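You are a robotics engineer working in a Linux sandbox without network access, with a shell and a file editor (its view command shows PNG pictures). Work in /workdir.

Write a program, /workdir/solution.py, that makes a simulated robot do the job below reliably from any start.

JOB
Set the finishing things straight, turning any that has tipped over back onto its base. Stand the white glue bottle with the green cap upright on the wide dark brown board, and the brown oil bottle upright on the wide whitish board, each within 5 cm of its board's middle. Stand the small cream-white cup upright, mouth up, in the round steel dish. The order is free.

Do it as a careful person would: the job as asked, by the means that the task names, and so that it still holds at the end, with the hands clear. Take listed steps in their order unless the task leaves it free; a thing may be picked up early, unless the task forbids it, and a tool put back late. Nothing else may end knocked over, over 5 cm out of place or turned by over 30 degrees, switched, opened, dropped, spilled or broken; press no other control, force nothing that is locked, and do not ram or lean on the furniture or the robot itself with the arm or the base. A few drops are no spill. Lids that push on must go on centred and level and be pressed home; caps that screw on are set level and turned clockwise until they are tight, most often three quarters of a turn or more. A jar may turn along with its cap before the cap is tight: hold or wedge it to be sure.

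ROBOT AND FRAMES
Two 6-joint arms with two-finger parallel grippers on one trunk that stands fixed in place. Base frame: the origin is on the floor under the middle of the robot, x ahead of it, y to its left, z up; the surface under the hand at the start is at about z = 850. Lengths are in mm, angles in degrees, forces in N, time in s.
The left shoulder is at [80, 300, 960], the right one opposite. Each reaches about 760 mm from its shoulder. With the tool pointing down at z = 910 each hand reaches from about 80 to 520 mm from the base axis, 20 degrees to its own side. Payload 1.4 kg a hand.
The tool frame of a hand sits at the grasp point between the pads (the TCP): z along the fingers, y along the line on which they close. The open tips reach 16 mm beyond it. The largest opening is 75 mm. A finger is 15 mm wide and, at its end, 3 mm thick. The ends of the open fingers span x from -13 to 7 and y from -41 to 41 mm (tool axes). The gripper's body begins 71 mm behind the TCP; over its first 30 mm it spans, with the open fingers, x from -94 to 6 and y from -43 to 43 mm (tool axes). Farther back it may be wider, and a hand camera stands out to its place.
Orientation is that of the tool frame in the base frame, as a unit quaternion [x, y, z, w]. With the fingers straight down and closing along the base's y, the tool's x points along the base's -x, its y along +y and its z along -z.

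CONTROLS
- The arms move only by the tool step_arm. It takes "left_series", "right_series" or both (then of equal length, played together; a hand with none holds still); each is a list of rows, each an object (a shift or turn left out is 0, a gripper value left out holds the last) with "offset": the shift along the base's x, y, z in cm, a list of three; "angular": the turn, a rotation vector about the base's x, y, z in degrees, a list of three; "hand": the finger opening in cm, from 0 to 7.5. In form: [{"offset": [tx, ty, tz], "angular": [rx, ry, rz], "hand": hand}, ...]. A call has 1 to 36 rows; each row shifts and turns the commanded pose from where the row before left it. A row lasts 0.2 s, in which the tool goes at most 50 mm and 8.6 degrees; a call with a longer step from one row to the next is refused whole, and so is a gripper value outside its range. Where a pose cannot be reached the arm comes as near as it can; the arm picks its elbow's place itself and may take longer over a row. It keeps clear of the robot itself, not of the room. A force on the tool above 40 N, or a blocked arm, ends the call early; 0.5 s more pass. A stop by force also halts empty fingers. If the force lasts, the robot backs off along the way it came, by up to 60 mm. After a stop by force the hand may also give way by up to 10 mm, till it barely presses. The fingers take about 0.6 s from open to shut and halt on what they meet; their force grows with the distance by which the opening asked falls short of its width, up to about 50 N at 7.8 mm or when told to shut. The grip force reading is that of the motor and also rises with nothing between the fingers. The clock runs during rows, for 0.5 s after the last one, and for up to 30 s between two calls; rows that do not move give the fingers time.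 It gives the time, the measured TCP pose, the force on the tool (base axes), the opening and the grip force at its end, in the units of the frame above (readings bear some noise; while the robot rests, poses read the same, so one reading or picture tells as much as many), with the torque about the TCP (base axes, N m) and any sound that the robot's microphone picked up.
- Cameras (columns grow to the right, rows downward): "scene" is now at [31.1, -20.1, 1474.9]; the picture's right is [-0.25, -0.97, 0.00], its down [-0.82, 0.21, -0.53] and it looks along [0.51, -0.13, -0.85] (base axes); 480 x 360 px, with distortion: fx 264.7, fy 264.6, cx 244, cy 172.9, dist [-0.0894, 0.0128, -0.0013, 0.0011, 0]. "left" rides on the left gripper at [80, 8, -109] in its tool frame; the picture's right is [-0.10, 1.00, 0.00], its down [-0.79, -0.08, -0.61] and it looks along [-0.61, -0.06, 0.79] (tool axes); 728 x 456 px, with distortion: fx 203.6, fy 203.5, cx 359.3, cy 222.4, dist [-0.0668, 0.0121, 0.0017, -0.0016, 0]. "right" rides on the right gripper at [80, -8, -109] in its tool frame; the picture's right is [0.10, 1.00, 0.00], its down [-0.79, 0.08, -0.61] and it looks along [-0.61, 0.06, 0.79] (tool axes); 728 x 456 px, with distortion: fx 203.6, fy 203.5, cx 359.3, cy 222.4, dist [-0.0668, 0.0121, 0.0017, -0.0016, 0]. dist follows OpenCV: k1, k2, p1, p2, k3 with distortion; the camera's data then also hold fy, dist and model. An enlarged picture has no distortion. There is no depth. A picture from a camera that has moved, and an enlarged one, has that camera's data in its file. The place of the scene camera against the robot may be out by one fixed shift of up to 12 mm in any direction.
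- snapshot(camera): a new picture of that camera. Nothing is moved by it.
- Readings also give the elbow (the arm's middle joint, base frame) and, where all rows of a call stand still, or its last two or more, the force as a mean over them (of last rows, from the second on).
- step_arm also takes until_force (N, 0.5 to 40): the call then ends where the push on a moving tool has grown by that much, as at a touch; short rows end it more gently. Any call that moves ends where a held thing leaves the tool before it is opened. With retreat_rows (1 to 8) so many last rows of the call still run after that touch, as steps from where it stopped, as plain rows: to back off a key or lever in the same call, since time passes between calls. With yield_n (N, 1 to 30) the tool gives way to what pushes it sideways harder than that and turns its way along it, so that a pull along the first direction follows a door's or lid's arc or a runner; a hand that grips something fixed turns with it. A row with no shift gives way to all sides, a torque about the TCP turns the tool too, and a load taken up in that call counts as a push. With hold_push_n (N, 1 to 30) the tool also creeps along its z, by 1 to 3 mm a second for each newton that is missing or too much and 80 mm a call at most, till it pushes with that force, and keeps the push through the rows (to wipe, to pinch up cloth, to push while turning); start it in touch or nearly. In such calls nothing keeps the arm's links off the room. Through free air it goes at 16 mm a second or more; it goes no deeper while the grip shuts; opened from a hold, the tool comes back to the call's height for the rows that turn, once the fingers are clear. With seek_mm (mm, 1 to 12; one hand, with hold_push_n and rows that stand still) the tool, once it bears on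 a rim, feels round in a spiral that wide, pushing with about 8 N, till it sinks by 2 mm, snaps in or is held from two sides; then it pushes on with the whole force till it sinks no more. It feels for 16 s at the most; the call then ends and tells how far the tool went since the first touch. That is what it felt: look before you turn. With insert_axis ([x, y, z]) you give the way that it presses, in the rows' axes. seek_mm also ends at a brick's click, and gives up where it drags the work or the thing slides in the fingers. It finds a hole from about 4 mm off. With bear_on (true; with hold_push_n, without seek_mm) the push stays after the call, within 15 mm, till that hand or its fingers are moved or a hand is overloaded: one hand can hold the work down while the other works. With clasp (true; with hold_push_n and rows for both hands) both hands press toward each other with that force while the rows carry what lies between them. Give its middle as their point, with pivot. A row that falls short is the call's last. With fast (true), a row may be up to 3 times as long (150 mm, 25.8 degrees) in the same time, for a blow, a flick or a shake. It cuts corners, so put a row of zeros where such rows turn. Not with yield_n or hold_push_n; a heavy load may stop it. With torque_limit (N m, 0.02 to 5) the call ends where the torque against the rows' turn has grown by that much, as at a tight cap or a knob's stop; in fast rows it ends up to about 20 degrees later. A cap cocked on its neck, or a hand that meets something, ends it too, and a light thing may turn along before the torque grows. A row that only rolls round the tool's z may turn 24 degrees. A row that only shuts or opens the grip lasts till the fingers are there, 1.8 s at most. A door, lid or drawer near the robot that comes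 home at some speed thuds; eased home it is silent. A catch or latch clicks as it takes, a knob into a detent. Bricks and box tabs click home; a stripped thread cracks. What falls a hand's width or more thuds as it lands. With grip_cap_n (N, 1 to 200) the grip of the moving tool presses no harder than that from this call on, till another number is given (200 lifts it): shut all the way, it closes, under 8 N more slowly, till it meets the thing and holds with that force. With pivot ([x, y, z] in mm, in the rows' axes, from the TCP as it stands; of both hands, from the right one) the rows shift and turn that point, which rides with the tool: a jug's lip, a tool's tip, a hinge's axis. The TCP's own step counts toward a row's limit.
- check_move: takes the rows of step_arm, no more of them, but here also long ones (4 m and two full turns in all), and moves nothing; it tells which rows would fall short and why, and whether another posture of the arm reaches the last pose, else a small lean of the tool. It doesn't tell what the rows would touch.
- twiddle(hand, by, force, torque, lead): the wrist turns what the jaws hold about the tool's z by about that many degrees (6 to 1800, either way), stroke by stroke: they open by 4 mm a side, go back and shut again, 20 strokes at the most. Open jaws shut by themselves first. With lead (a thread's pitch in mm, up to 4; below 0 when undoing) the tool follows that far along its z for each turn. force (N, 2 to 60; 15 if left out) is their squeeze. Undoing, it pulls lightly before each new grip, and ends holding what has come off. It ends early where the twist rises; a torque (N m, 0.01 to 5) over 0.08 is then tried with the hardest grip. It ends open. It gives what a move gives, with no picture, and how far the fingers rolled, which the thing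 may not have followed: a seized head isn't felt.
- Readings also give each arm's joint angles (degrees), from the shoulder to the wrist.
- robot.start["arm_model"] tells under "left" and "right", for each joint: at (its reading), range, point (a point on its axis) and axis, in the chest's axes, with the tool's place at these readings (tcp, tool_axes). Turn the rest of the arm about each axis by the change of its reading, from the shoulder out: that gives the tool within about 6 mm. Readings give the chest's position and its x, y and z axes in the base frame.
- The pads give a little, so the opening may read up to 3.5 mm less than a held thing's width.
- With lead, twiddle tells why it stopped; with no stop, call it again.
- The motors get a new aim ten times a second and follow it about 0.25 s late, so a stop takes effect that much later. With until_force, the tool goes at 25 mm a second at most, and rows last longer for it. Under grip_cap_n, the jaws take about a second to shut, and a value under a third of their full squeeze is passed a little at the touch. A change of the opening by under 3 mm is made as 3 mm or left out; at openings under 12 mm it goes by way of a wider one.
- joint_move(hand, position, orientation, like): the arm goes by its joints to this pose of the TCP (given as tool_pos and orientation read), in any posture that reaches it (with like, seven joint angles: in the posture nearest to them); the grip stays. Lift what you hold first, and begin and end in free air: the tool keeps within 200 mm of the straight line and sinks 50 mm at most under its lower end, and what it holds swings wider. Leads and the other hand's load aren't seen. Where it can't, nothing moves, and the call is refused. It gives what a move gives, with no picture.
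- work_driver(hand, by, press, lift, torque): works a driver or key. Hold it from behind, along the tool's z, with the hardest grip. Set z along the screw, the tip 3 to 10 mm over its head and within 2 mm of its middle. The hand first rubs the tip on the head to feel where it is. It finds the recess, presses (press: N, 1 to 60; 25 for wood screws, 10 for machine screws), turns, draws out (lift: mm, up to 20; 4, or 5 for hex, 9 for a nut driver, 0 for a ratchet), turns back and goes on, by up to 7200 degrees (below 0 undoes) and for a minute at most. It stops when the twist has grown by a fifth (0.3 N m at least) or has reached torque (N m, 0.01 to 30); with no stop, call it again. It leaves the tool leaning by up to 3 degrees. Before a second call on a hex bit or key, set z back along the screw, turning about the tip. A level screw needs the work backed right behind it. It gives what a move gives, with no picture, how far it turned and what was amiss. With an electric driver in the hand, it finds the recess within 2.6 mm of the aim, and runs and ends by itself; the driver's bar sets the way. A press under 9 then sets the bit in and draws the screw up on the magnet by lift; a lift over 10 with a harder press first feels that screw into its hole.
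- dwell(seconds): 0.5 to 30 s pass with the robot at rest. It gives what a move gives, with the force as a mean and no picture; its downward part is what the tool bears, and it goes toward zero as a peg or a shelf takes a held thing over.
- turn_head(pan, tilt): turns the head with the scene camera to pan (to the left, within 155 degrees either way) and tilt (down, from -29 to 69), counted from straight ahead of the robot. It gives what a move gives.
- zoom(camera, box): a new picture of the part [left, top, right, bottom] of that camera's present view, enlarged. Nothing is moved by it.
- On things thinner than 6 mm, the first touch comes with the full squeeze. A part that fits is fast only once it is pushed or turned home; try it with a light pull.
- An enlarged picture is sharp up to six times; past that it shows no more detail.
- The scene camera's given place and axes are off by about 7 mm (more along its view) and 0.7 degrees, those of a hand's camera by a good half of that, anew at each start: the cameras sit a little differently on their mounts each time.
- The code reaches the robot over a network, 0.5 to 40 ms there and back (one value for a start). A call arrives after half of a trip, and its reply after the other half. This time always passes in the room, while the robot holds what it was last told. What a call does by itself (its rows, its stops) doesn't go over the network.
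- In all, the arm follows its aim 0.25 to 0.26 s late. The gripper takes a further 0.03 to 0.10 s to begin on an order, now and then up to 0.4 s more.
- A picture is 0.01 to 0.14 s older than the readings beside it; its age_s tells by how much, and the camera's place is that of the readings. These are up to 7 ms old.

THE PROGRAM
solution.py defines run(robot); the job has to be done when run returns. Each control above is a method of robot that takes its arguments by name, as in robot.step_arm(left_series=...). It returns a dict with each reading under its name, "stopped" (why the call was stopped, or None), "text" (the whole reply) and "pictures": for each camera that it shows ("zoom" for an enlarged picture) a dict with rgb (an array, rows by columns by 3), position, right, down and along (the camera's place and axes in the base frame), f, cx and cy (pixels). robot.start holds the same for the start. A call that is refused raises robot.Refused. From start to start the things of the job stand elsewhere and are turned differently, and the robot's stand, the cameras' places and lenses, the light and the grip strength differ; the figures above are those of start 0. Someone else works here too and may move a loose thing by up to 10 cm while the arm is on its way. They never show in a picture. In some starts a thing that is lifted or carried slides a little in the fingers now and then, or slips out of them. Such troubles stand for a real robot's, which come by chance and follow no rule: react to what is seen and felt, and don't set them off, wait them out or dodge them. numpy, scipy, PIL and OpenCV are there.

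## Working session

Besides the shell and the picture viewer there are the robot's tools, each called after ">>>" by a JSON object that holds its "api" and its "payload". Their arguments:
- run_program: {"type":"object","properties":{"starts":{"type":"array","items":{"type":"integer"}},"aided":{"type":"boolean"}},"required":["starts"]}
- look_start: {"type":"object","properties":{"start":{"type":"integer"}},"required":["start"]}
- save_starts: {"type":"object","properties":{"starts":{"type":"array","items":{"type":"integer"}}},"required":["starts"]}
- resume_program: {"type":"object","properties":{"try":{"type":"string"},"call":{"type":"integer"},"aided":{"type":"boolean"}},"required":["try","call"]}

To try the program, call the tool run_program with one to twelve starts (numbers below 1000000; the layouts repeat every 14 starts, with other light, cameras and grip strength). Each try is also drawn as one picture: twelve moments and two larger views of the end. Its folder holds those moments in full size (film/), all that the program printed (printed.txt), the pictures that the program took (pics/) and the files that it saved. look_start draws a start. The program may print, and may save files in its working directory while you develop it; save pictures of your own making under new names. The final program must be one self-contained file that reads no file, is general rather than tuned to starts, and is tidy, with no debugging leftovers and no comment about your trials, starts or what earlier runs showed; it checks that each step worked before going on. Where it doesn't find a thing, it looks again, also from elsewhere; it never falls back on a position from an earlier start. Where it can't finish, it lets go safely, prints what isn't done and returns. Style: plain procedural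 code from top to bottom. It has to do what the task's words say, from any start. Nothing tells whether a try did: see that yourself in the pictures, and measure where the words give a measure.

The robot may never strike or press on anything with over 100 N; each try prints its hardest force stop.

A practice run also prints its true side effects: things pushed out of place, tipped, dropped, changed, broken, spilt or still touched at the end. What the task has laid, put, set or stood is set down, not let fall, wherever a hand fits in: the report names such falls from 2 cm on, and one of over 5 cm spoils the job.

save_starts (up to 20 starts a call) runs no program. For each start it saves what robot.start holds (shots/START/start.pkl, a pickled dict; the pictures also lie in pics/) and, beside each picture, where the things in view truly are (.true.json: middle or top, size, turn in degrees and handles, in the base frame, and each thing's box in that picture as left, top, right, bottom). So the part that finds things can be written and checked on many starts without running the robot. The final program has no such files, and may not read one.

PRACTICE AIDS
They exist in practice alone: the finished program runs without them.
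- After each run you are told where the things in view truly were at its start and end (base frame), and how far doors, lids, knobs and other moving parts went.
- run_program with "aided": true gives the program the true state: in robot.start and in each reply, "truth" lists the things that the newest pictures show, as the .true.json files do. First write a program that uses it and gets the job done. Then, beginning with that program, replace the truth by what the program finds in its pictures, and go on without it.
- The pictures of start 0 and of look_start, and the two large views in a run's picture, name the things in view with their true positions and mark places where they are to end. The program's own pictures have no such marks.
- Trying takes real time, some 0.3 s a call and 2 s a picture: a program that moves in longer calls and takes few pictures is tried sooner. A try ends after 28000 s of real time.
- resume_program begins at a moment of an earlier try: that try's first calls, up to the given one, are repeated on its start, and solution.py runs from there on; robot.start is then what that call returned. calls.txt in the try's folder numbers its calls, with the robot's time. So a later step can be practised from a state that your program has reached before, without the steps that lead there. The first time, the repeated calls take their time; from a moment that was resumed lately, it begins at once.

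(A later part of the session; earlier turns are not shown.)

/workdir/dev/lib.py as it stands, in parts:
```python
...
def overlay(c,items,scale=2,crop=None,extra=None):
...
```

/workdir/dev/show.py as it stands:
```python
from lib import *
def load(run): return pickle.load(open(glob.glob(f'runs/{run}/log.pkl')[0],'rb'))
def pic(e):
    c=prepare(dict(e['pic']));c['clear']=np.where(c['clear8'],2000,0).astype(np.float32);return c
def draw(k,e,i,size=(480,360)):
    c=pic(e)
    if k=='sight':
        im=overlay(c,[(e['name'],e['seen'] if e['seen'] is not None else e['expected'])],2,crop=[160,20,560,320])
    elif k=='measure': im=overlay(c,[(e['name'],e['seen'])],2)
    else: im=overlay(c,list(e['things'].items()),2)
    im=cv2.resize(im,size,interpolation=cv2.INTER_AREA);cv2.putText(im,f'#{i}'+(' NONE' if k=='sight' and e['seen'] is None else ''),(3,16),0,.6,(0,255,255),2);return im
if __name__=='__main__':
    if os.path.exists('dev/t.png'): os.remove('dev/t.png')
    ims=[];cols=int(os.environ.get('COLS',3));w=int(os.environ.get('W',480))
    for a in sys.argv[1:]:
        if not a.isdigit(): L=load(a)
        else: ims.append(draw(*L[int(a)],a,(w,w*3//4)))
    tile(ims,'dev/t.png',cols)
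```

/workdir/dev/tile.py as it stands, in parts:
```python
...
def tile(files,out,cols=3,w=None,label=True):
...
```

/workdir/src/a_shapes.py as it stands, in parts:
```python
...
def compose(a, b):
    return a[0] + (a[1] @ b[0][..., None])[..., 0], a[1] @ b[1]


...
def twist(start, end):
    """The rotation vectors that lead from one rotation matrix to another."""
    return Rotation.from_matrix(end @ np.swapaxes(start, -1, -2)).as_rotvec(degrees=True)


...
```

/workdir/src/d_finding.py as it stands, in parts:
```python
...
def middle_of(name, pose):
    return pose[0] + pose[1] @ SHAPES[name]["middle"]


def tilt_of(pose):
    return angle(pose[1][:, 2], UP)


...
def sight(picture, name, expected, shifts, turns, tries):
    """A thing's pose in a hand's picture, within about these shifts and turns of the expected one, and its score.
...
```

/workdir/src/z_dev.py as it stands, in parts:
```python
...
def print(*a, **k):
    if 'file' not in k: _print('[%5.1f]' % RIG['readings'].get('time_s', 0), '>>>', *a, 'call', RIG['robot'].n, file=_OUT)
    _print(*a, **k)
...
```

```bash
cd /workdir; cat runs/006_start2/dev.txt | cut -c1-270 | sed -n 19,200p
```

```text
[ 16.1]   search tape roll 1.32 next 0.24 [574.3  37.9 874. ] tilt 0 0.3s
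[ 16.1]   measure #6 tape roll sc 1.32 (0.78+0.54) [570.6  37.1 874.1] tilt 0 err [ 3.6 -2.9  0.1] ttilt 0
[ 16.1]   search tape measure 0.96 next 0.44 [ 503.7 -111.5  883. ] tilt 0 1.2s
[ 16.1]   measure #7 tape measure sc 0.76 (0.35+0.41) [ 503.3 -112.4  883. ] tilt 0 err [ 3.3 -2.4  0. ] ttilt 1
[ 16.1]   search stamp 0.76 next 0.50 [521.4 168.2 889. ] tilt 0 1.4s
[ 16.1]   measure #8 stamp sc 0.84 (0.61+0.22) [520.1 167.8 889. ] tilt 0 err [ 5.1 -2.2 -0. ] ttilt 0
[ 16.1] look #9 missing ['tape measure'] 11.0s
[ 16.1] head shift [0.  0.  2.6] {'oil bo': [5.0, -2.0, 2.0], 'glue b': [6.0, -7.0, 1.0], 'cup': [5.0, -3.0, 1.0], 'steel ': [7.0, -5.0, 0.0], 'dark b': [6.0, -3.0, 0.0], 'pale b': [5.0, -3.0, 0.0], 'tape r': [6.0, -3.0, 0.0], 'stamp': [7.0, -1.0, -0.0]}
[ 16.1] PLAN oil bottle left [  5.   0. 100.] lean 18 q [-15.  20. 118. -30.   3.   1.]   0.5s call 22
[ 29.2]   fingers 75 75.0 g 0.0 moved [-0.4  0.  -0.2]
[ 29.2]   path to [515.2 171.1 970. ] margin 13 top 1014 0.5s
[ 35.9]     leg err [-0.8  4.   5.2]
[ 35.9]   search tape measure 0.97 next 0.53 [ 504.4 -112.7  883. ] tilt 0 1.1s
[ 35.9]   measure #10 tape measure sc 0.73 (0.38+0.35) [ 505.6 -113.1  883. ] tilt 0 err [ 5.6 -3.1  0. ] ttilt 1
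[ 35.9]   search stamp 0.48 next 0.29 [522.  168.9 889. ] tilt 0 0.8s
[ 35.9]   measure #11 stamp sc 0.66 (0.54+0.13) [521.9 168.5 889. ] tilt 0 err [ 6.9 -1.5  0. ] ttilt 0
[ 35.9] look #12 missing ['tape measure'] 2.2s
[ 35.9]   sight #13 oil bottle sc 0.68 d [24.5  4.7  9.6] rot [-0.7  4.7  2.1] world [572.2 156.6 919.5] tilt 5.1 err [  8.2   1.6 -24.5] ttilt 0 open 75.0 g 0
[ 43.5]   reach 2 calls -> [ 0.1 -0.5 -0.7] [-0.  -0.4 -0. ] F [-1.6  0.2 -0.9] lag [-0.1  0.4 -1.2  1.5 -0.3 -0. ]
[ 43.5]   sight #14 oil bottle sc 0.65 d [-1.6  0.2  0.1] rot [ 0.1  0.  -0.4] world [572.9 156.5 921. ] tilt 4.9 err [  8.9   1.5 -23. ] ttilt 0 open 75.0 g 0
[ 45.9]   reach 1 calls -> [-1.   1.1  0.1] [ 0.4  0.4 -0.1] F [-4.   1.   1.1] lag [-0.2  0.6 -1.   0.4 -0.3 -0.3]
[ 45.9]   sight #15 oil bottle sc 0.60 d [-2.5  1.1 -1. ] rot [-0.  -0.1  0.1] world [573.3 157.4 923.7] tilt 4.9 err [  9.3   2.4 -20.3] ttilt 0 open 75.0 g 0
[ 52.7]   reach 5 calls -> [-0.6  0.2 -1.8] [-0.   0.1 -0. ] F [ 0.8 -0.2  0.2] lag [-0.1  0.2 -0.1  0.6 -0.1 -0.2]
[ 55.2]   fingers 0 61.2 g 57.2 moved [0.  0.  0.1]
[ 56.6]       ~~ truth oil bottle [564.0, 154.0, 944.0] -> [561.0, 155.0, 945.0] tilt 2 call 41
[ 61.4]       ~~ truth oil bottle [561.0, 155.0, 946.0] -> [561.0, 155.0, 950.0] tilt 1 call 45
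[ 62.5]   reach 6 calls -> [-2.1  0.  -1.5] [ 0.2  0.6 -0.1] F [ 2.8 -0.4 -5. ] lag [-0.3 -1.6 -0.8 -3.6 -0.6 -0.1]
[ 62.5]       ~~ truth oil bottle [561.0, 155.0, 950.0] -> [577.0, 141.0, 995.0] tilt 1 call 46
[ 64.9]   reach 1 calls -> [-0.6  1.9 -3.5] [ 0.2 -0.4 -0.2] F [-0.7  0.6 -5.2] lag [-0.5 -1.6 -1.8 -2.2 -0.9 -0.6]
[ 64.9]   sight #16 oil bottle sc 0.55 d [-3.  -0.7  0.1] rot [-0.2  0.   0.6] world [588.6 143.1 978. ] tilt 5.2 err [ 11.6   2.1 -17. ] ttilt 1 open 61.2 g 58
[ 64.9]   placing (array([700.2, 216.1, 870. ]), array([ -7.,  41.,  80., -13.,   0.,  -1.])) 0.0s
[ 64.9]   path to [ 703.8  216.2 1020.4] margin 8 top 1051 0.9s
[ 64.9]       ~~ truth oil bottle [577.0, 141.0, 995.0] -> [592.0, 189.0, 1066.0] tilt 15 call 48
[ 68.7]     leg err [-0.9 -1.2 -1.2]
[ 68.7]       ~~ truth oil bottle [592.0, 189.0, 1066.0] -> [612.0, 201.0, 1066.0] tilt 3 call 49
[ 70.8]     leg err [-2.8 -2.2 13.9]
[ 70.8]       ~~ truth oil bottle [612.0, 201.0, 1066.0] -> [685.0, 216.0, 1031.0] tilt 4 call 50
[ 72.9]     leg err [-1.7  1.4 -6.2]
[ 72.9]       ~~ truth oil bottle [685.0, 216.0, 1031.0] -> [688.0, 217.0, 1037.0] tilt 5 call 51
[ 74.1]   reach 1 calls -> [ 1.5  1.6 -0.2] [-0.2 -0.3  0.2] F [-3.1  1.1 -1.9] lag [-0.3 -0.7 -1.4 -3.6 -0.4  0.2]
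[ 74.1]   sight #17 oil bottle sc 0.59 d [-0.1  0.2  0.1] rot [ 0.  -0.3 -0.1] world [ 701.9  217.8 1020.6] tilt 0.7 err [ 13.9   0.8 -16.4] ttilt 5 open 61.2 g 58
[ 74.1]   search tape measure 0.90 next 0.43 [ 505.6 -113.5  883. ] tilt 0 1.0s
[ 74.1]   measure #18 tape measure sc 0.67 (0.36+0.32) [ 505.2 -112.2  883. ] tilt 0 err [ 5.2 -2.2  0. ] ttilt 1
[ 74.1] look #19 missing ['tape measure'] 1.3s
[ 74.1]   placing (array([700.2, 216.1, 870. ]), array([ -7.,  41.,  80., -13.,   0.,  -0.])) 0.0s
[ 74.1]       ~~ truth oil bottle [688.0, 216.0, 1037.0] -> [688.0, 214.0, 1027.0] tilt 6 call 55
[ 78.0]       ~~ truth oil bottle [688.0, 214.0, 1027.0] -> [687.0, 214.0, 1018.0] tilt 5 call 56
[ 80.2]       ~~ truth oil bottle [687.0, 214.0, 1018.0] -> [686.0, 213.0, 1014.0] tilt 5 call 58
[ 81.4]       ~~ truth oil bottle [686.0, 213.0, 1014.0] -> [687.0, 213.0, 1008.0] tilt 4 call 59
[ 83.6]       ~~ truth oil bottle [687.0, 213.0, 1005.0] -> [687.0, 213.0, 1001.0] tilt 5 call 61
[ 84.8]       ~~ truth oil bottle [687.0, 213.0, 1001.0] -> [688.0, 214.0, 998.0] tilt 5 call 62
[ 85.9]       ~~ truth oil bottle [688.0, 214.0, 998.0] -> [687.0, 214.0, 994.0] tilt 5 call 63
[ 87.0]       ~~ truth oil bottle [687.0, 214.0, 994.0] -> [687.0, 213.0, 990.0] tilt 5 call 64
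[ 88.2]       ~~ truth oil bottle [687.0, 213.0, 990.0] -> [687.0, 213.0, 986.0] tilt 5 call 65
[ 89.3]       ~~ truth oil bottle [687.0, 213.0, 986.0] -> [686.0, 213.0, 982.0] tilt 5 call 66
[ 90.5]       ~~ truth oil bottle [686.0, 213.0, 982.0] -> [687.0, 213.0, 977.0] tilt 5 call 67
[ 91.6]       ~~ truth oil bottle [687.0, 213.0, 977.0] -> [687.0, 213.0, 973.0] tilt 5 call 68
[ 93.9]       ~~ truth oil bottle [687.0, 213.0, 970.0] -> [687.0, 214.0, 966.0] tilt 5 call 70
[100.9]   lowered to [  1.6   0.3 -14.5] [-0.  -0.9  0.1] 10.1/-1 6.3/-3 0.1/-0 3.7/1 6.2/-1 3.4/-0 3.3/-0 3.6/-1 4.0/-0 4.2/-1 3.6/0 4.2/-1 4.7/-1 4.1/2 2.6/0 4.8/-2 -0.1/-0 0.2/-1 0.1/1 0.1/0 relax [-0.2 -0.1 -0.2]
[100.9]       ~~ truth oil bottle [689.0, 213.0, 966.0] -> [696.0, 209.0, 964.0] tilt 0 call 76
[102.6]   fingers 75 75.0 g 0.0 moved [0.1 0.3 0.1]
[102.6]   sight #20 oil bottle sc 0.65 d [ 2.2 -2.7  9. ] rot [-0.8  4.7  2.1] world [709.3 212.8 946.6] tilt 4.4 err [ 13.3   3.8 -17.4] ttilt 0 open 75.0 g 0
[104.2]   reach 1 calls -> [ 0.   1.2 -0. ] [-0.   0.  -0.2] F [-1.1  1.   0.2] lag [-0.2  0.1 -0.2  0.3 -0.5 -0. ]
[109.0]   path to [ 240.  500. 1010.] margin 19 top 1010 0.4s
[115.9]     leg err [ 0.  -1.4  1.1]
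[117.0]   search oil bottle 1.16 next 0.60 [704.5 208.4 965.7] tilt 0 1.4s
[117.0]   measure #21 oil bottle sc 1.23 (0.77+0.46) [701.9 207.  965.9] tilt 0 err [ 5.9 -2.   1.9] ttilt 0
[117.0]   search tape measure 0.96 next 0.47 [ 505.4 -113.2  883. ] tilt 0 1.2s
[117.0]   measure #22 tape measure sc 0.71 (0.34+0.37) [ 505.2 -112.3  883. ] tilt 0 err [ 5.2 -2.3  0. ] ttilt 1
[117.0] look #23 missing ['tape measure'] 2.8s
[117.0] PLAN glue bottle right [ 5.  0. 86.] lean 6 q [-3. 40. 76. 64. -6. 90.]   0.4s call 86
[121.6]   fingers 75 75.0 g 0.1 moved [0. 0. 0.]
[121.6]   path to [ 496.6 -266.7  939.7] margin 17 top 1013 0.6s
[127.5]     leg err [-0.3 -2.2  5.5]
[127.5]   search tape measure 0.95 next 0.53 [ 505.3 -113.2  883. ] tilt 0 1.1s
[127.5]   measure #24 tape measure sc 0.73 (0.38+0.35) [ 505.4 -112.2  883. ] tilt 0 err [ 5.4 -2.2  0. ] ttilt 1
[127.5] look #25 missing ['tape measure'] 1.3s
[127.5]   sight #26 glue bottle sc 0.72 d [  8.1 -12.6   4.7] rot [ 0.4  0.1 -3.6] world [ 484.7 -250.5  876.1] tilt 90.1 err [-6.3  2.5 -2.9] ttilt 90 open 75.0 g 0
[135.1]   reach 3 calls -> [-0.6  0.7  0. ] [-0.3  0.1  0.4] F [ 0.4 -0.5 -2.9] lag [-0.2 -0.8 -0.4  0.   0.1 -0.5]
[135.1]   sight #27 glue bottle sc 0.69 d [ 0.1  0.8 -0.7] rot [ 0.  -0.2 -0.1] world [ 485.6 -250.4  876.8] tilt 89.9 err [-5.4  2.6 -2.2] ttilt 90 open 75.0 g 0
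[140.0]   reach 3 calls -> [-1.2 -0.  -0.4] [ 0.1  0.3 -0. ] F [-2.4 -1.   0.9] lag [ 0.2  0.6 -0.   0.1  0.3  0.2]
[140.0]   sight #28 glue bottle sc 0.70 d [0.  1.4 0.5] rot [-0.  -0.1  0.1] world [ 487.  -250.3  876.4] tilt 89.8 err [-4.   2.7 -2.6] ttilt 90 open 75.0 g 0
[146.8]   reach 5 calls -> [-0.8 -0.1 -1. ] [ 0.   0.3 -0.2] F [-4.   0.2 -1.3] lag [ 0.1  0.1 -0.5  0.   0.  -0.1]
[149.6]   fingers 0 57.3 g 57.7 moved [ 0.5 -0.1  0. ]
[149.6]       ~~ truth glue bottle [489.0, -253.0, 879.0] -> [485.0, -253.0, 881.0] tilt 90 call 106
[150.9]       ~~ truth glue bottle [485.0, -253.0, 881.0] -> [490.0, -254.0, 884.0] tilt 90 call 107
[152.0]   reach 2 calls -> [ 0.4 -0.8 -2.5] [-0.2  0.2  0. ] F [ 4.3 -0.3 -2. ] lag [ 0.  -0.8 -0.9  0.1 -0.6 -0.1]
[152.0]       ~~ truth glue bottle [490.0, -254.0, 884.0] -> [487.0, -254.0, 926.0] tilt 90 call 108
[154.4]       ~~ truth glue bottle [487.0, -254.0, 926.0] -> [488.0, -254.0, 934.0] tilt 90 call 109
[155.5]   reach 2 calls -> [-1.3 -0.5  0.5] [-0.2  0.2  0.1] F [-0.5 -0.4 -5. ] lag [ 0.  -1.2 -1.6  0.2 -1.2  0.1]
[155.5]   sight #29 glue bottle sc 0.55 d [-0.  -0.4 -0.9] rot [-0.   0.5  0.1] world [ 485.8 -251.   932.8] tilt 90.0 err [-2.2  3.  -1.2] ttilt 90 open 57.3 g 58
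[155.5]   placing (array([748.3, -15.8, 872. ]), array([ 22.,  69.,  42., -15.,   0.,   0.])) 0.0s
[155.5]   path to [ 754.8  -13.5 1013. ] margin 28 top 1017 2.4s
[155.5]       ~~ truth glue bottle [488.0, -254.0, 934.0] -> [559.0, -177.0, 990.0] tilt 82 call 111
[161.9]     leg err [-2.1 -0.7  9.9]
[161.9]       ~~ truth glue bottle [559.0, -177.0, 990.0] -> [649.0, -99.0, 1001.0] tilt 47 call 112
[166.1]     leg err [-5.2 -0.2 -3.8]
[166.1]       ~~ truth glue bottle [649.0, -99.0, 1001.0] -> [737.0, -19.0, 1011.0] tilt 6 call 113
[170.0]     leg err [-0.6  0.6 -4.6]
[170.0]       ~~ truth glue bottle [737.0, -19.0, 1011.0] -> [737.0, -17.0, 1008.0] tilt 6 call 114
[173.4]   reach 3 calls -> [-0.2  0.8 -4. ] [-0.3 -0.   0.3] F [ 9.8  4.3 -2.9] lag [-0.  -1.7 -0.7 -3.3  0.2  0.3]
[173.4]   sight #30 glue bottle sc 0.64 d [ 1.8 -0.1 -0.4] rot [ 0.  -4.  -0.3] world [ 747.6  -15.4 1007. ] tilt 3.9 err [10.6  2.6 -3. ] ttilt 7 open 57.3 g 57
[173.4]   search tape measure 1.04 next 0.43 [ 508.5 -116.1  883. ] tilt 0 1.1s
[173.4]   measure #31 tape measure sc 0.75 (0.46+0.28) [ 505.7 -115.3  883. ] tilt 0 err [ 5.7 -5.3  0. ] ttilt 1
[173.4] look #32 missing ['tape measure'] 1.3s
[173.4]   placing (array([748.3, -15.8, 872. ]), array([22., 71., 33., -5.,  0.,  0.])) 0.0s
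[173.4]       ~~ truth glue bottle [737.0, -18.0, 1010.0] -> [732.0, -20.0, 957.0] tilt 4 call 120
[180.2]       ~~ truth glue bottle [732.0, -20.0, 957.0] -> [733.0, -20.0, 960.0] tilt 3 call 122
[181.6]       ~~ truth glue bottle [733.0, -20.0, 960.0] -> [736.0, -19.0, 957.0] tilt 3 call 123
[184.6]   lowered to [-1.1 -1.4 -2.8] [-0.3  0.4 -0.2] 51.2/-3 -22.0/-2 relax [ -4.1  -1.7 -20.6] 2.8/0 relax [-0.4 -0.9  0. ]
[184.6]       ~~ truth glue bottle [736.0, -19.0, 957.0] -> [735.0, -15.0, 956.0] tilt 0 call 125
[186.2]   fingers 75 75.0 g 0.1 moved [ 0.1  0.7 -0.6]
[186.2]   sight #33 glue bottle sc 0.70 d [ 4.2  3.6 -0.9] rot [ 0.5  1.6 -2.9] world [744.4 -13.7 950.5] tilt 3.9 err [ 9.4  1.3 -5.5] ttilt 0 open 75.0 g 0
[187.7]   reach 1 calls -> [ 0.9 -1.5  0.7] [0.1 0.  0.1] F [-3.8 -2.  -0.7] lag [ 0.2 -0.2  0.7 -0.9  0.3  0.1]
[192.7]   path to [ 240. -500. 1010.] margin 13 top 1011 0.6s
[202.4]     leg err [0.5 2.1 1.5]
[203.6]   search glue bottle 1.48 next 0.74 [744.3 -18.  957.8] tilt 0 1.3s
[203.6]   measure #34 glue bottle sc 1.44 (0.74+0.70) [741.7 -18.  957.9] tilt 0 err [ 6.7 -3.   1.9] ttilt 0
[203.6]   search tape measure 0.99 next 0.51 [ 505.1 -112.3  883. ] tilt 0 1.2s
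[203.6]   measure #35 tape measure sc 0.75 (0.37+0.38) [ 505.7 -113.2  883. ] tilt 0 err [ 5.7 -3.2  0. ] ttilt 1
[203.6] look #36 missing ['tape measure'] 2.7s
[203.6] PLAN cup right [  0.  -40.5  34. ] lean 58 q [ 35.  22. 115. -21.  -7. -28.]   0.2s call 136
[208.7]   fingers 28 27.9 g 0.0 moved [-0.3 -0.2 -0.1]
[208.7]   path to [450.4  -8.9 967.1] margin 25 top 1011 0.4s
[218.0]     leg err [-2.6 -0.1  0.6]
[218.0]   search tape measure 0.49 next 0.49 [ 644.1 -299.6  883. ] tilt 0 1.1s
[218.0] look #37 missing ['tape measure'] 1.3s
[218.0]   sight #38 cup sc 0.68 d [9.1 1.3 3.9] rot [-0.3 -1.4 -0.2] world [479.4  21.4 882.7] tilt 45.8 err [ 6.4 -5.6 -8.3] ttilt 46 open 27.9 g 0
[223.6]   reach 2 calls -> [ 1.2 -0.8  0.4] [-0.1 -0.5  0.1] F [-1.1 -0.9  1.4] lag [-0.2  0.5  0.1  0.1 -0.4 -0.2]
[223.6]   sight #39 cup sc 0.66 d [ 1.  -0.9  0.5] rot [-0.2  0.3  0.2] world [480.5  20.6 882. ] tilt 45.4 err [ 7.5 -6.4 -9. ] ttilt 46 open 27.9 g 0
[229.6]   reach 4 calls -> [-0.  -0.9 -1.9] [-0.3  0.1 -0.1] F [2.  0.5 1.7] lag [ 0.1  0.   0.2  0.  -0.1 -0.3]
[229.6]   sight #40 cup sc 0.64 d [-2.2  3.2  1.2] rot [-0.2 -0.5  0. ] world [478.9  24.3 882.1] tilt 45.7 err [ 5.9 -2.7 -8.9] ttilt 46 open 27.9 g 0
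[232.7]   reach 2 calls -> [-0.4 -0.7  0.6] [ 0.3 -0.1  0.3] F [-4.1 -1.2  1.4] lag [-0.3  0.8 -0.3 -1.2 -0.4 -0.3]
[234.5]   fingers 0 5.4 g 58.2 moved [0.4 0.5 0. ]
[238.1]       ~~ truth cup [470.0, 26.0, 891.0] -> [469.0, 25.0, 894.0] tilt 43 call 156
[239.2]       ~~ truth cup [469.0, 25.0, 894.0] -> [471.0, 26.0, 898.0] tilt 44 call 157
[240.4]   reach 5 calls -> [-1.7 -0.8 -0.7] [-0.4  0.5  0.1] F [ 0.6  0.9 -3.1] lag [-0.1 -1.3 -0.7 -3.  -0.  -0.2]
[240.4]       ~~ truth cup [471.0, 26.0, 898.0] -> [462.0, 26.0, 947.0] tilt 46 call 158
[242.7]   reach 1 calls -> [ 3.7 -0.1  1.9] [ 0.3 -1.1  0.1] F [ 0.2 -0.3 -4.2] lag [ 0.2 -1.6 -0.8 -1.6  0.2  0.3]
[242.7]   sight #41 cup sc 0.55 d [-0.8 -1.4 -0.4] rot [-1.3  1.6  1.1] world [469.3  24.2 940.2] tilt 44.7 err [ 7.3 -1.8 -6.8] ttilt 46 open 5.4 g 58
[242.7]   placing (array([ 640.1, -261.9,  864. ]), array([-1., 49., 56., 41., -1., 16.])) 0.0s
[242.7]   path to [ 628.8 -299.3  954.4] margin 26 top 1004 1.7s
[242.7]       ~~ truth cup [462.0, 26.0, 947.0] -> [509.0, -68.0, 1000.0] tilt 31 call 160
[248.2]     leg err [-1.6  2.8 13. ]
[248.2]       ~~ truth cup [509.0, -68.0, 1000.0] -> [582.0, -176.0, 984.0] tilt 19 call 161
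[251.1]     leg err [-0.2 -0.8  1.5]
[251.1]       ~~ truth cup [582.0, -176.0, 984.0] -> [643.0, -263.0, 949.0] tilt 6 call 162
[253.9]     leg err [ 0.4 -1.5  0.8]
[253.9]   reach 0 calls -> [ 0.4 -1.5  0.8] [-0.4 -0.3 -0.7] F [-6.7  0.8 -3.4] lag [-0.3  0.5 -1.5 -0.7 -1.1 -0.1]
[253.9]   sight #42 cup sc 0.76 d [-0.2  0.5  0.8] rot [-0.9 -3.7 -0.2] world [ 641.7 -263.1  942.1] tilt 4.2 err [-1.3 -0.1 -6.9] ttilt 6 open 5.1 g 58
[253.9]   search tape measure 1.00 next 0.49 [ 504.7 -112.1  883. ] tilt 0 1.2s
[253.9]   measure #43 tape measure sc 0.76 (0.37+0.39) [ 505.3 -112.9  883. ] tilt 0 err [ 5.3 -2.9  0. ] ttilt 1
[253.9] look #44 missing ['tape measure'] 1.4s
[253.9]   sight #45 steel dish sc 0.62 d [13.4 -2.1 -1.1] rot [ 2.8  2.  -1.4] world [ 628.2 -259.7  864.6] tilt 3.6 err [-4.8 -2.7 -6.4] ttilt 0 open 5.1 g 58
[253.9]   placing (array([ 627.3, -260.7,  864. ]), array([-1., 48., 57., 46.,  3., 24.])) 0.0s
[253.9]   path to [ 611.3 -296.8  955.5] margin 28 top 967 2.9s
[253.9]       ~~ truth cup [643.0, -263.0, 949.0] -> [630.0, -266.0, 944.0] tilt 4 call 167
[261.9]       ~~ truth cup [630.0, -266.0, 944.0] -> [631.0, -263.0, 946.0] tilt 4 call 168
[263.0]   reach 1 calls -> [ 1.4  0.7 -1.8] [0.2 0.3 0.3] F [-2.4 -1.2 -3.5] lag [ 0.2 -1.4  0.8 -1.9  0.1  0.7]
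[263.0]   sight #46 cup sc 0.79 d [-0.2  0.2  0.2] rot [-0.5  0.1  0.3] world [ 628.7 -259.7  940.2] tilt 0.7 err [-2.3  3.3 -5.8] ttilt 4 open 5.1 g 58
[263.0]   search tape measure 1.03 next 0.49 [ 504.7 -112.1  883. ] tilt 0 1.3s
[263.0]   measure #47 tape measure sc 0.78 (0.38+0.40) [ 505.4 -113.   883. ] tilt 0 err [ 5.4 -3.   0. ] ttilt 1
[263.0] look #48 missing ['tape measure'] 1.5s
[263.0]   sight #49 steel dish sc 0.64 d [4.9 2.5 4.3] rot [ 2.7  2.1 -1.1] world [ 626.4 -256.6  865.3] tilt 3.6 err [-6.6  0.4 -5.7] ttilt 0 open 5.1 g 58
[263.0]   placing (array([ 625.3, -257.3,  864. ]), array([-0., 48., 58., 45.,  4., 24.])) 0.0s
[263.0]       ~~ truth cup [631.0, -263.0, 946.0] -> [627.0, -261.0, 922.0] tilt 3 call 173
[268.3]       ~~ truth cup [627.0, -261.0, 922.0] -> [627.0, -261.0, 918.0] tilt 3 call 174
[270.6]       ~~ truth cup [628.0, -261.0, 917.0] -> [628.0, -260.0, 914.0] tilt 3 call 176
[274.0]       ~~ truth cup [629.0, -260.0, 914.0] -> [628.0, -260.0, 910.0] tilt 3 call 179
[275.1]       ~~ truth cup [628.0, -260.0, 910.0] -> [626.0, -260.0, 905.0] tilt 3 call 180
[277.4]       ~~ truth cup [628.0, -259.0, 904.0] -> [627.0, -259.0, 899.0] tilt 3 call 182
[280.8]       ~~ truth cup [630.0, -259.0, 897.0] -> [629.0, -260.0, 891.0] tilt 3 call 185
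[281.9]       ~~ truth cup [629.0, -260.0, 891.0] -> [632.0, -260.0, 889.0] tilt 4 call 186
[288.2]   lowered to [ 3.2  0.1 -5. ] [-0.2 -0.9  0. ] 23.0/-0 4.4/-1 0.8/-2 3.2/0 1.5/-0 -0.2/0 3.7/-0 4.4/-4 1.6/0 4.4/-2 0.1/-0 2.5/0 6.3/0 2.3/3 0.1/3 0.0/3 0.2/2 relax [ 0.1 -0.1  0.5]
[289.9]   fingers 28 27.9 g 0.0 moved [0.  0.1 0. ]
[289.9]   sight #50 cup sc 0.68 d [1.6 0.5 1.8] rot [ 2.8  1.1 -1.4] world [ 628.5 -256.1  880.1] tilt 2.8 err [-2.5  1.9 -6.9] ttilt 0 open 27.9 g 0
[295.2]   path to [ 240. -500. 1010.] margin 28 top 1010 0.6s
[301.5]     leg err [ 1.4  0.3 -1.6]
[302.6]   search cup 1.18 next 1.18 [ 635.8 -264.6  896.7] tilt 11 1.8s
[302.6]   measure #51 cup sc 1.15 (0.60+0.54) [ 638.1 -263.3  887.1] tilt 0 err [ 7.1 -5.3  0.1] ttilt 0
[302.6]   measure #52 cup sc 1.08 (0.41+0.68) [654.5 286.3 912.6] tilt 60 err [ 23.5 544.3  25.6] ttilt 0
[302.6]   measure #53 cup sc 0.94 (0.16+0.78) [653.3 125.2 915.1] tilt 92 err [ 22.3 383.2  28.1] ttilt 0
```

```bash
cd /workdir && grep -h -E 'measure #.* (cup|steel)|>>>' runs/006_start0/dev.txt runs/006_start1/dev.txt | cut -c1-200; grep -E 'oil bottle' runs/006_start4/dev.txt | cut -c1-230; export OMP_NUM_THREADS=1; python dev/show.py 006_start4 $(grep -oE 'sight #[0-9]+ oil' runs/006_start4/dev.txt | grep -oE '[0-9]+' | head -3)
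```

```text
[ 16.3]   measure #2 cup sc 1.15 (0.31+0.84) [428.6 -24.5 896.3] tilt 102 err [ 5.6 -1.5  5.3] ttilt 46
[ 16.3]   measure #3 steel dish sc 0.91 (0.46+0.44) [ 535.  -387.2  871. ] tilt 0 err [ 22.  -10.2   0. ] ttilt 0
[189.0] >>> cup: no grip on the cup leads to its place call 128
[189.0] >>> cup: no grip on the cup leads to its place call 130
[189.0] >>> cup: no grip on the cup leads to its place call 132
[189.0] >>> cup: no grip on the cup leads to its place call 134
[189.0] >>> Not done: the cup does not stand on its steel dish. call 136
[ 15.9]   measure #2 cup sc 1.35 (0.66+0.68) [473.5  29.5 891.9] tilt 43 err [0.5 2.5 0.9] ttilt 46
[ 15.9]   measure #3 steel dish sc 1.15 (0.70+0.45) [ 565.2 -263.3  871.1] tilt 0 err [2.2 1.7 0.1] ttilt 0
[271.3]   measure #44 cup sc 1.04 (0.48+0.55) [628.4 248.3 912. ] tilt 47 err [ 66.4 511.3  25. ] ttilt 0
[271.3]   measure #45 cup sc 1.03 (0.66+0.37) [ 564.9 -262.2  887. ] tilt 0 err [2.9 0.8 0. ] ttilt 0
[271.3]   measure #46 cup sc 1.02 (0.48+0.54) [492.1 315.4 912.6] tilt 53 err [-69.9 578.4  25.6] ttilt 0
[271.3]   measure #47 steel dish sc 0.80 (0.57+0.23) [ 565.8 -263.5  871.1] tilt 0 err [2.8 1.5 0.1] ttilt 0
[271.3] >>> cup: no grip on the cup leads to its place call 181
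[271.3] >>> cup: no grip on the cup leads to its place call 182
[271.3] >>> cup: no grip on the cup leads to its place call 183
[271.3] >>> Not done: the cup does not stand on its steel dish. call 184
[ 15.9]   search oil bottle 1.05 next 0.54 [522.7 162.2 945.7] tilt 0 1.5s
[ 15.9]   measure #0 oil bottle sc 1.02 (0.62+0.40) [520.3 161.  945.8] tilt 0 err [6.3 6.  1.8] ttilt 0
[ 15.9] PLAN oil bottle left [  5.   0. 100.] lean 18 q [-16.  11. 130. -33.   3.   1.]   0.5s call 24
[ 36.2]   sight #17 oil bottle sc 0.32 d [-19.4 -18.4  -3.1] rot [-0.4 -3.3  1.2] world [515.5 142.2 965.4] tilt 3.4 err [  1.5 -12.8  21.4] ttilt 0 open 75.0 g 0
[ 36.2] >>> oil bottle: the left hand's camera doesn't see the oil bottle call 32
[ 53.0]   search oil bottle 1.13 next 0.54 [519.8 161.7 945.7] tilt 0 1.3s
[ 53.0]   measure #20 oil bottle sc 1.16 (0.72+0.44) [518.4 160.5 945.8] tilt 0 err [4.4 5.5 1.8] ttilt 0
[ 53.0] PLAN oil bottle left [  5.   0. 100.] lean 18 q [-17.  11. 130. -33.  -1.  -0.]   0.5s call 40
[ 64.3]   sight #25 oil bottle sc 0.32 d [-20.1 -18.7  -1. ] rot [ 0.1 -1.3 -0.2] world [518.4 140.9 965. ] tilt 1.2 err [  4.4 -14.1  21. ] ttilt 0 open 75.0 g 0
[ 64.3] >>> oil bottle: the left hand's camera doesn't see the oil bottle call 45
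[ 79.4]   search oil bottle 1.11 next 0.56 [519.8 161.8 945.7] tilt 0 1.5s
[ 79.4]   measure #28 oil bottle sc 1.15 (0.73+0.43) [518.4 160.5 945.8] tilt 0 err [4.4 5.5 1.8] ttilt 0
[ 79.4] PLAN oil bottle left [  5.   0. 100.] lean 18 q [-17.  11. 130. -33.  -0.  -0.]   0.6s call 53
[ 91.0]   sight #33 oil bottle sc 0.30 d [ 19.3 -26.1  11.3] rot [-0.3  2.3  0.8] world [515.5 134.  924.2] tilt 2.6 err [  1.5 -21.  -19.8] ttilt 0 open 75.0 g 0
[ 91.0] >>> oil bottle: the left hand's camera doesn't see the oil bottle call 58
[106.0]   search oil bottle 1.12 next 0.55 [519.8 161.7 945.7] tilt 0 1.4s
[106.0]   measure #36 oil bottle sc 1.15 (0.71+0.44) [518.4 160.5 945.8] tilt 0 err [4.4 5.5 1.8] ttilt 0
[106.0] PLAN oil bottle left [  5.   0. 100.] lean 18 q [-17.  11. 130. -33.  -1.  -0.]   0.6s call 66
[117.0]   sight #41 oil bottle sc 0.32 d [-24.5 -25.4  -6.3] rot [-1.8  0.6  5.4] world [513.1 135.7 971.2] tilt 5.7 err [ -0.9 -19.3  27.2] ttilt 0 open 75.0 g 0
[117.0] >>> oil bottle: the left hand's camera doesn't see the oil bottle call 71
[132.6]   search oil bottle 1.11 next 0.55 [519.8 161.7 945.7] tilt 0 1.4s
[132.6]   measure #44 oil bottle sc 1.13 (0.71+0.41) [518.4 160.5 945.8] tilt 0 err [4.4 5.5 1.8] ttilt 0
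[296.6] >>> Not done: the oil bottle does not stand on its pale board. call 179
```

View /workdir/dev/t.png

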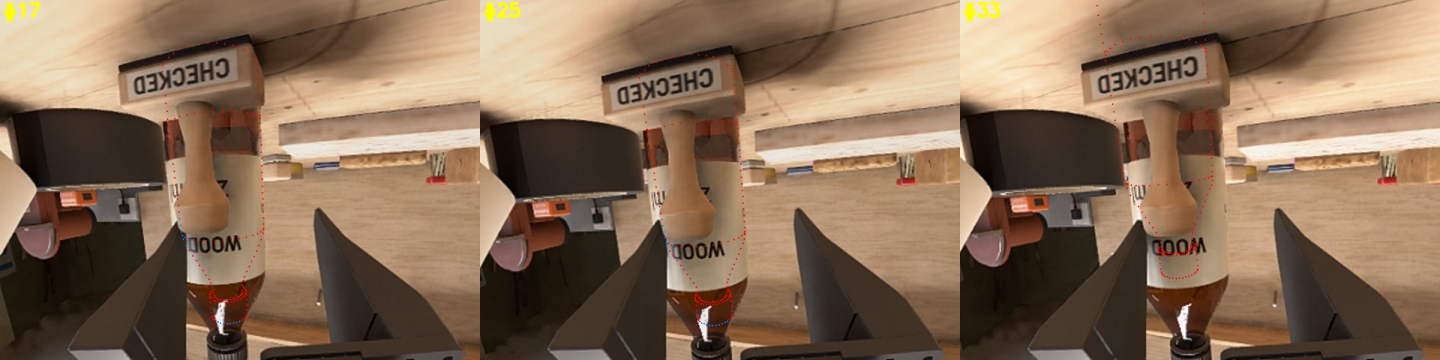

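```bash
cd /workdir && export OMP_NUM_THREADS=1 OPENBLAS_NUM_THREADS=1 && cat > dev/r2.py <<'E'
from show import *
L=load('006_start4');ims=[]
for i in (17,25):
    e=L[i][1];c=pic(e);name=e['name']
    p,sc=sight(c,name,e['expected'],30,8,600)
    w=compose(e['tool'],p)
    print(i,sc,middle_of(name,w)-e['truth'][0],tilt_of(w),w[1][:,2]*57,middle_of(name,p)-middle_of(name,e['expected']),twist(e['expected'][1],p[1]))
    ims.append(overlay(c,[(name,p)],1))
tile(ims,'dev/t.png',2)
E
python dev/r2.py; grep -E 'mount|sight' runs/006_start4/dev.txt | cut -c1-200 | grep -v 'oil bottle'; grep -h -E 'sight.*(oil|glue)' runs/006_start[01]/dev.txt | cut -c1-200
```

```text
17 0.5209560952413276 [-16.6  -8.6  47.3] 9.092740285750917 [-8.9  1.6 56.3] [-38.4 -20.6 -28.5] [-0.3 -9.1  1.3]
25 0.5257445853832798 [-16.7  -9.4  47.1] 9.13295801444007 [-8.9  1.8 56.3] [-37.8 -20.  -29.7] [-0.3 -9.2  0.7]
[  7.2] mount right [  79.4   -9.2 -107.6]
[ 14.7] mount left [  77.     2.3 -103.9]
[146.4]   sight #49 glue bottle sc 0.70 d [-3.3 -7.5  2.2] rot [ 0.6  0.2 -2.7] world [ 438.4 -252.5  877. ] tilt 90.3 err [-2.6  0.5 -2. ] ttilt 90 open 75.0 g 0
[151.7]   sight #50 glue bottle sc 0.64 d [-0.7 -0.4 -0.6] rot [ 0.   0.  -0.1] world [ 438.  -253.4  877.4] tilt 90.3 err [-3.  -0.4 -1.6] ttilt 90 open 75.0 g 0
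[154.2]   sight #51 glue bottle sc 0.65 d [1.7 0.5 0.6] rot [ 0.  -0.7 -0. ] world [ 438.4 -251.6  877.2] tilt 89.6 err [-2.6  1.4 -1.8] ttilt 90 open 75.0 g 0
[165.4]   sight #52 glue bottle sc 0.44 d [-0.2 -0.3 -2.4] rot [-0.   0.7  0.1] world [ 437.2 -252.   928.3] tilt 89.8 err [-1.8  1.  -0.7] ttilt 90 open 57.6 g 59
[180.7]   sight #53 glue bottle sc 0.60 d [ 0.2 -0.1  0.1] rot [-0.   0.3  0.2] world [ 656.2   18.1 1014.3] tilt 0.1 err [3.2 2.1 3.3] ttilt 2 open 57.6 g 59
[202.1]   sight #56 glue bottle sc 0.70 d [0.3 3.2 1.6] rot [ 0.4  0.6 -2.1] world [655.5  19.7 958.9] tilt 2.4 err [3.5 0.7 2.9] ttilt 0 open 75.0 g 0
[233.3]   sight #61 cup sc 0.66 d [ 4.1 -3.2 -3.7] rot [-4.1  1.6  1.4] world [425.8  25.5 891.9] tilt 46.5 err [ 2.8 -1.5  0.9] ttilt 46 open 28.0 g 0
[238.0]   sight #62 cup sc 0.63 d [ 0.1 -2.2  0.6] rot [ 0.4 -0.4 -0.2] world [427.6  24.2 891.9] tilt 47.1 err [ 4.6 -2.8  0.9] ttilt 46 open 28.0 g 0
[240.3]   sight #63 cup sc 0.60 d [ 0.6  0.8 -0.2] rot [-0.2  0.1  0.1] world [426.8  24.3 891.4] tilt 46.8 err [ 3.8 -2.7  0.4] ttilt 46 open 28.0 g 0
[250.8]   sight #64 cup sc 0.60 d [-4.4 -0.5  2.8] rot [-2.   1.3  0.8] world [414.5  11.6 944.7] tilt 44.5 err [ 4.5 -1.4 -0.3] ttilt 43 open 5.8 g 60
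[261.6]   sight #65 cup sc 0.76 d [ 0.2 -0.4 -0.4] rot [ 0.5 -0.5 -0.2] world [ 577.3 -324.2  943.5] tilt 0.9 err [-1.7  0.8 -1.5] ttilt 1 open 5.8 g 60
[261.6]   sight #68 steel dish sc 0.57 d [  2.3 -10.6  -1.5] rot [ 1.6  0.2 -0.4] world [ 568.2 -328.   870.3] tilt 1.5 err [-3.8 -1.  -0.7] ttilt 0 open 5.8 g 60
[284.9]   sight #69 cup sc 0.65 d [-0.1  0.3  2.9] rot [ 1.  -0.8 -0.4] world [ 570.4 -329.4  884.2] tilt 1.4 err [-1.6  1.6 -2.8] ttilt 0 open 27.8 g 0
[ 36.7]   sight #14 oil bottle sc 0.60 d [-1.2 -9.3 -7.8] rot [ 0.4  0.7 -1.3] world [512.9 102.8 949.6] tilt 1.8 err [-1.1 -2.2  5.6] ttilt 0 open 75.0 g 0
[ 43.5]   sight #15 oil bottle sc 0.62 d [-1.   0.1  1.9] rot [ 0.  -1.6 -0.1] world [514.9 102.1 950. ] tilt 2.0 err [ 0.9 -2.9  6. ] ttilt 0 open 75.0 g 0
[ 47.1]   sight #16 oil bottle sc 0.58 d [ 0.6  1.1 -0.2] rot [ 0.   0.4 -0.1] world [514.9 103.2 949.4] tilt 1.9 err [ 0.9 -1.8  5.4] ttilt 0 open 75.0 g 0
[ 63.0]   sight #17 oil bottle sc 0.54 d [ 0.4 -0.  -0.5] rot [-0.2 -0.4  0.6] world [ 528.3  104.1 1001.2] tilt 1.8 err [1.3 0.1 7.2] ttilt 0 open 62.1 g 49
[ 71.3]   sight #18 oil bottle sc 0.64 d [-0.1  0.4 -0. ] rot [ 0.  -0.3 -0.1] world [ 598.4  233.1 1017.9] tilt 0.2 err [1.4 0.1 5.9] ttilt 2 open 62.1 g 50
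[ 92.6]   sight #21 oil bottle sc 0.68 d [ 0.6  1.8 -0.5] rot [ 0.3 -0.6 -0.9] world [598.9 234.5 968.8] tilt 1.8 err [ 0.9 -0.5  4.8] ttilt 0 open 75.0 g 0
[117.0]   sight #28 glue bottle sc 0.69 d [-2.9 -5.3 -0.9] rot [ 0.6  0.6 -1.7] world [ 347.2 -275.9  880.1] tilt 90.3 err [ 0.2 -3.9  0.1] ttilt 90 open 75.0 g 0
[126.7]   sight #29 glue bottle sc 0.70 d [-0.7 -0.2 -0.9] rot [-0.   0.1  0.1] world [ 346.8 -276.8  880.8] tilt 90.3 err [-0.2 -4.8  0.8] ttilt 90 open 75.0 g 0
[130.5]   sight #30 glue bottle sc 0.65 d [ 1.1 -2.5  0.8] rot [ 0.  -0.2 -0.1] world [ 344.8 -274.9  880.4] tilt 90.1 err [-2.2 -2.9  0.4] ttilt 90 open 75.0 g 0
[144.7]   sight #31 glue bottle sc 0.53 d [-0.5 -1.9  1.4] rot [ 0.   0.2 -0. ] world [ 343.2 -275.4  934. ] tilt 89.9 err [-2.8 -2.4  2. ] ttilt 89 open 58.4 g 50
[161.0]   sight #32 glue bottle sc 0.61 d [ 0.1  0.2 -0.1] rot [ 0.   0.3 -0.1] world [ 728.7  -85.4 1013. ] tilt 0.2 err [-2.3  1.6 20. ] ttilt 3 open 58.4 g 50
[174.1]   sight #35 glue bottle sc 0.72 d [ 3.   1.  -4.3] rot [ 0.2 -3.1 -0.7] world [722.4 -86.6 973.6] tilt 3.1 err [-3.6  1.4 17.6] ttilt 0 open 75.0 g 0
[ 35.8]   sight #12 oil bottle sc 0.60 d [-9.6 -8.5 -7.1] rot [ 0.7 -1.3 -2. ] world [561.4 151.2 957.2] tilt 2.5 err [-2.6 -3.8 13.2] ttilt 0 open 75.1 g 0
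[ 45.4]   sight #13 oil bottle sc 0.65 d [-0.1 -0.1 -0. ] rot [ 0.1 -0.7 -0.3] world [561.4 151.2 957.3] tilt 3.1 err [-2.6 -3.8 13.3] ttilt 0 open 75.1 g 0
[ 48.9]   sight #14 oil bottle sc 0.61 d [ 1.2  1.2 -0.2] rot [-0.   0.5  0. ] world [561.2 152.5 956.2] tilt 2.8 err [-2.8 -2.5 12.2] ttilt 0 open 75.1 g 0
[ 66.5]   sight #15 oil bottle sc 0.56 d [ 1.3 -1.1 -0.1] rot [-0.2 -0.5  0.5] world [ 575.8  151.7 1011.7] tilt 2.8 err [-3.2 -2.3 13.7] ttilt 0 open 61.2 g 51
[ 74.4]   sight #16 oil bottle sc 0.62 d [-0.   0.  -0.3] rot [ 0.  -0.4 -0.1] world [ 589.2  300.2 1024. ] tilt 0.6 err [-1.8 -0.8 13. ] ttilt 3 open 61.2 g 50
[ 95.8]   sight #19 oil bottle sc 0.60 d [ 1.7  3.  -1.8] rot [ 0.7 -1.1 -1.9] world [590.  303.4 975.2] tilt 2.9 err [-2.  -1.6 11.2] ttilt 0 open 75.1 g 0
[121.0]   sight #26 glue bottle sc 0.78 d [ 0.4 -0.9 -0.3] rot [-0.   1.5  1.7] world [ 404.9 -228.7  880.4] tilt 91.5 err [ 1.9 -0.7  0.4] ttilt 90 open 75.1 g 0
[121.0]   sight #27 glue bottle sc 0.78 d [-0.1 -0.1  0.1] rot [ 0.  -0.1 -0. ] world [ 404.8 -228.8  880.2] tilt 91.4 err [ 1.8 -0.8  0.2] ttilt 90 open 75.1 g 0
[128.5]   sight #28 glue bottle sc 0.76 d [-1.9  0.5 -0.7] rot [ 0.  -0.   0.3] world [ 404.8 -230.8  880.9] tilt 91.4 err [ 1.8 -2.8  0.9] ttilt 90 open 75.1 g 0
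[140.1]   sight #29 glue bottle sc 0.72 d [-0.2 -0.4 -0.4] rot [-0.  -0.1  0.2] world [ 402.5 -232.1  931.4] tilt 91.2 err [ 1.5 -2.1  2.4] ttilt 90 open 58.6 g 51
[157.5]   sight #30 glue bottle sc 0.71 d [ 0.1 -0.1 -0.3] rot [-0. -0.  0.] world [ 711.    57.7 1011.5] tilt 0.3 err [-2.  -2.3  6.5] ttilt 2 open 58.6 g 50
[178.5]   sight #32 glue bottle sc 0.72 d [ 0.6 -3.   1.1] rot [-0.   0.5  1.8] world [715.8  55.7 961.2] tilt 1.5 err [-1.2 -3.3  5.2] ttilt 0 open 75.1 g 0
```

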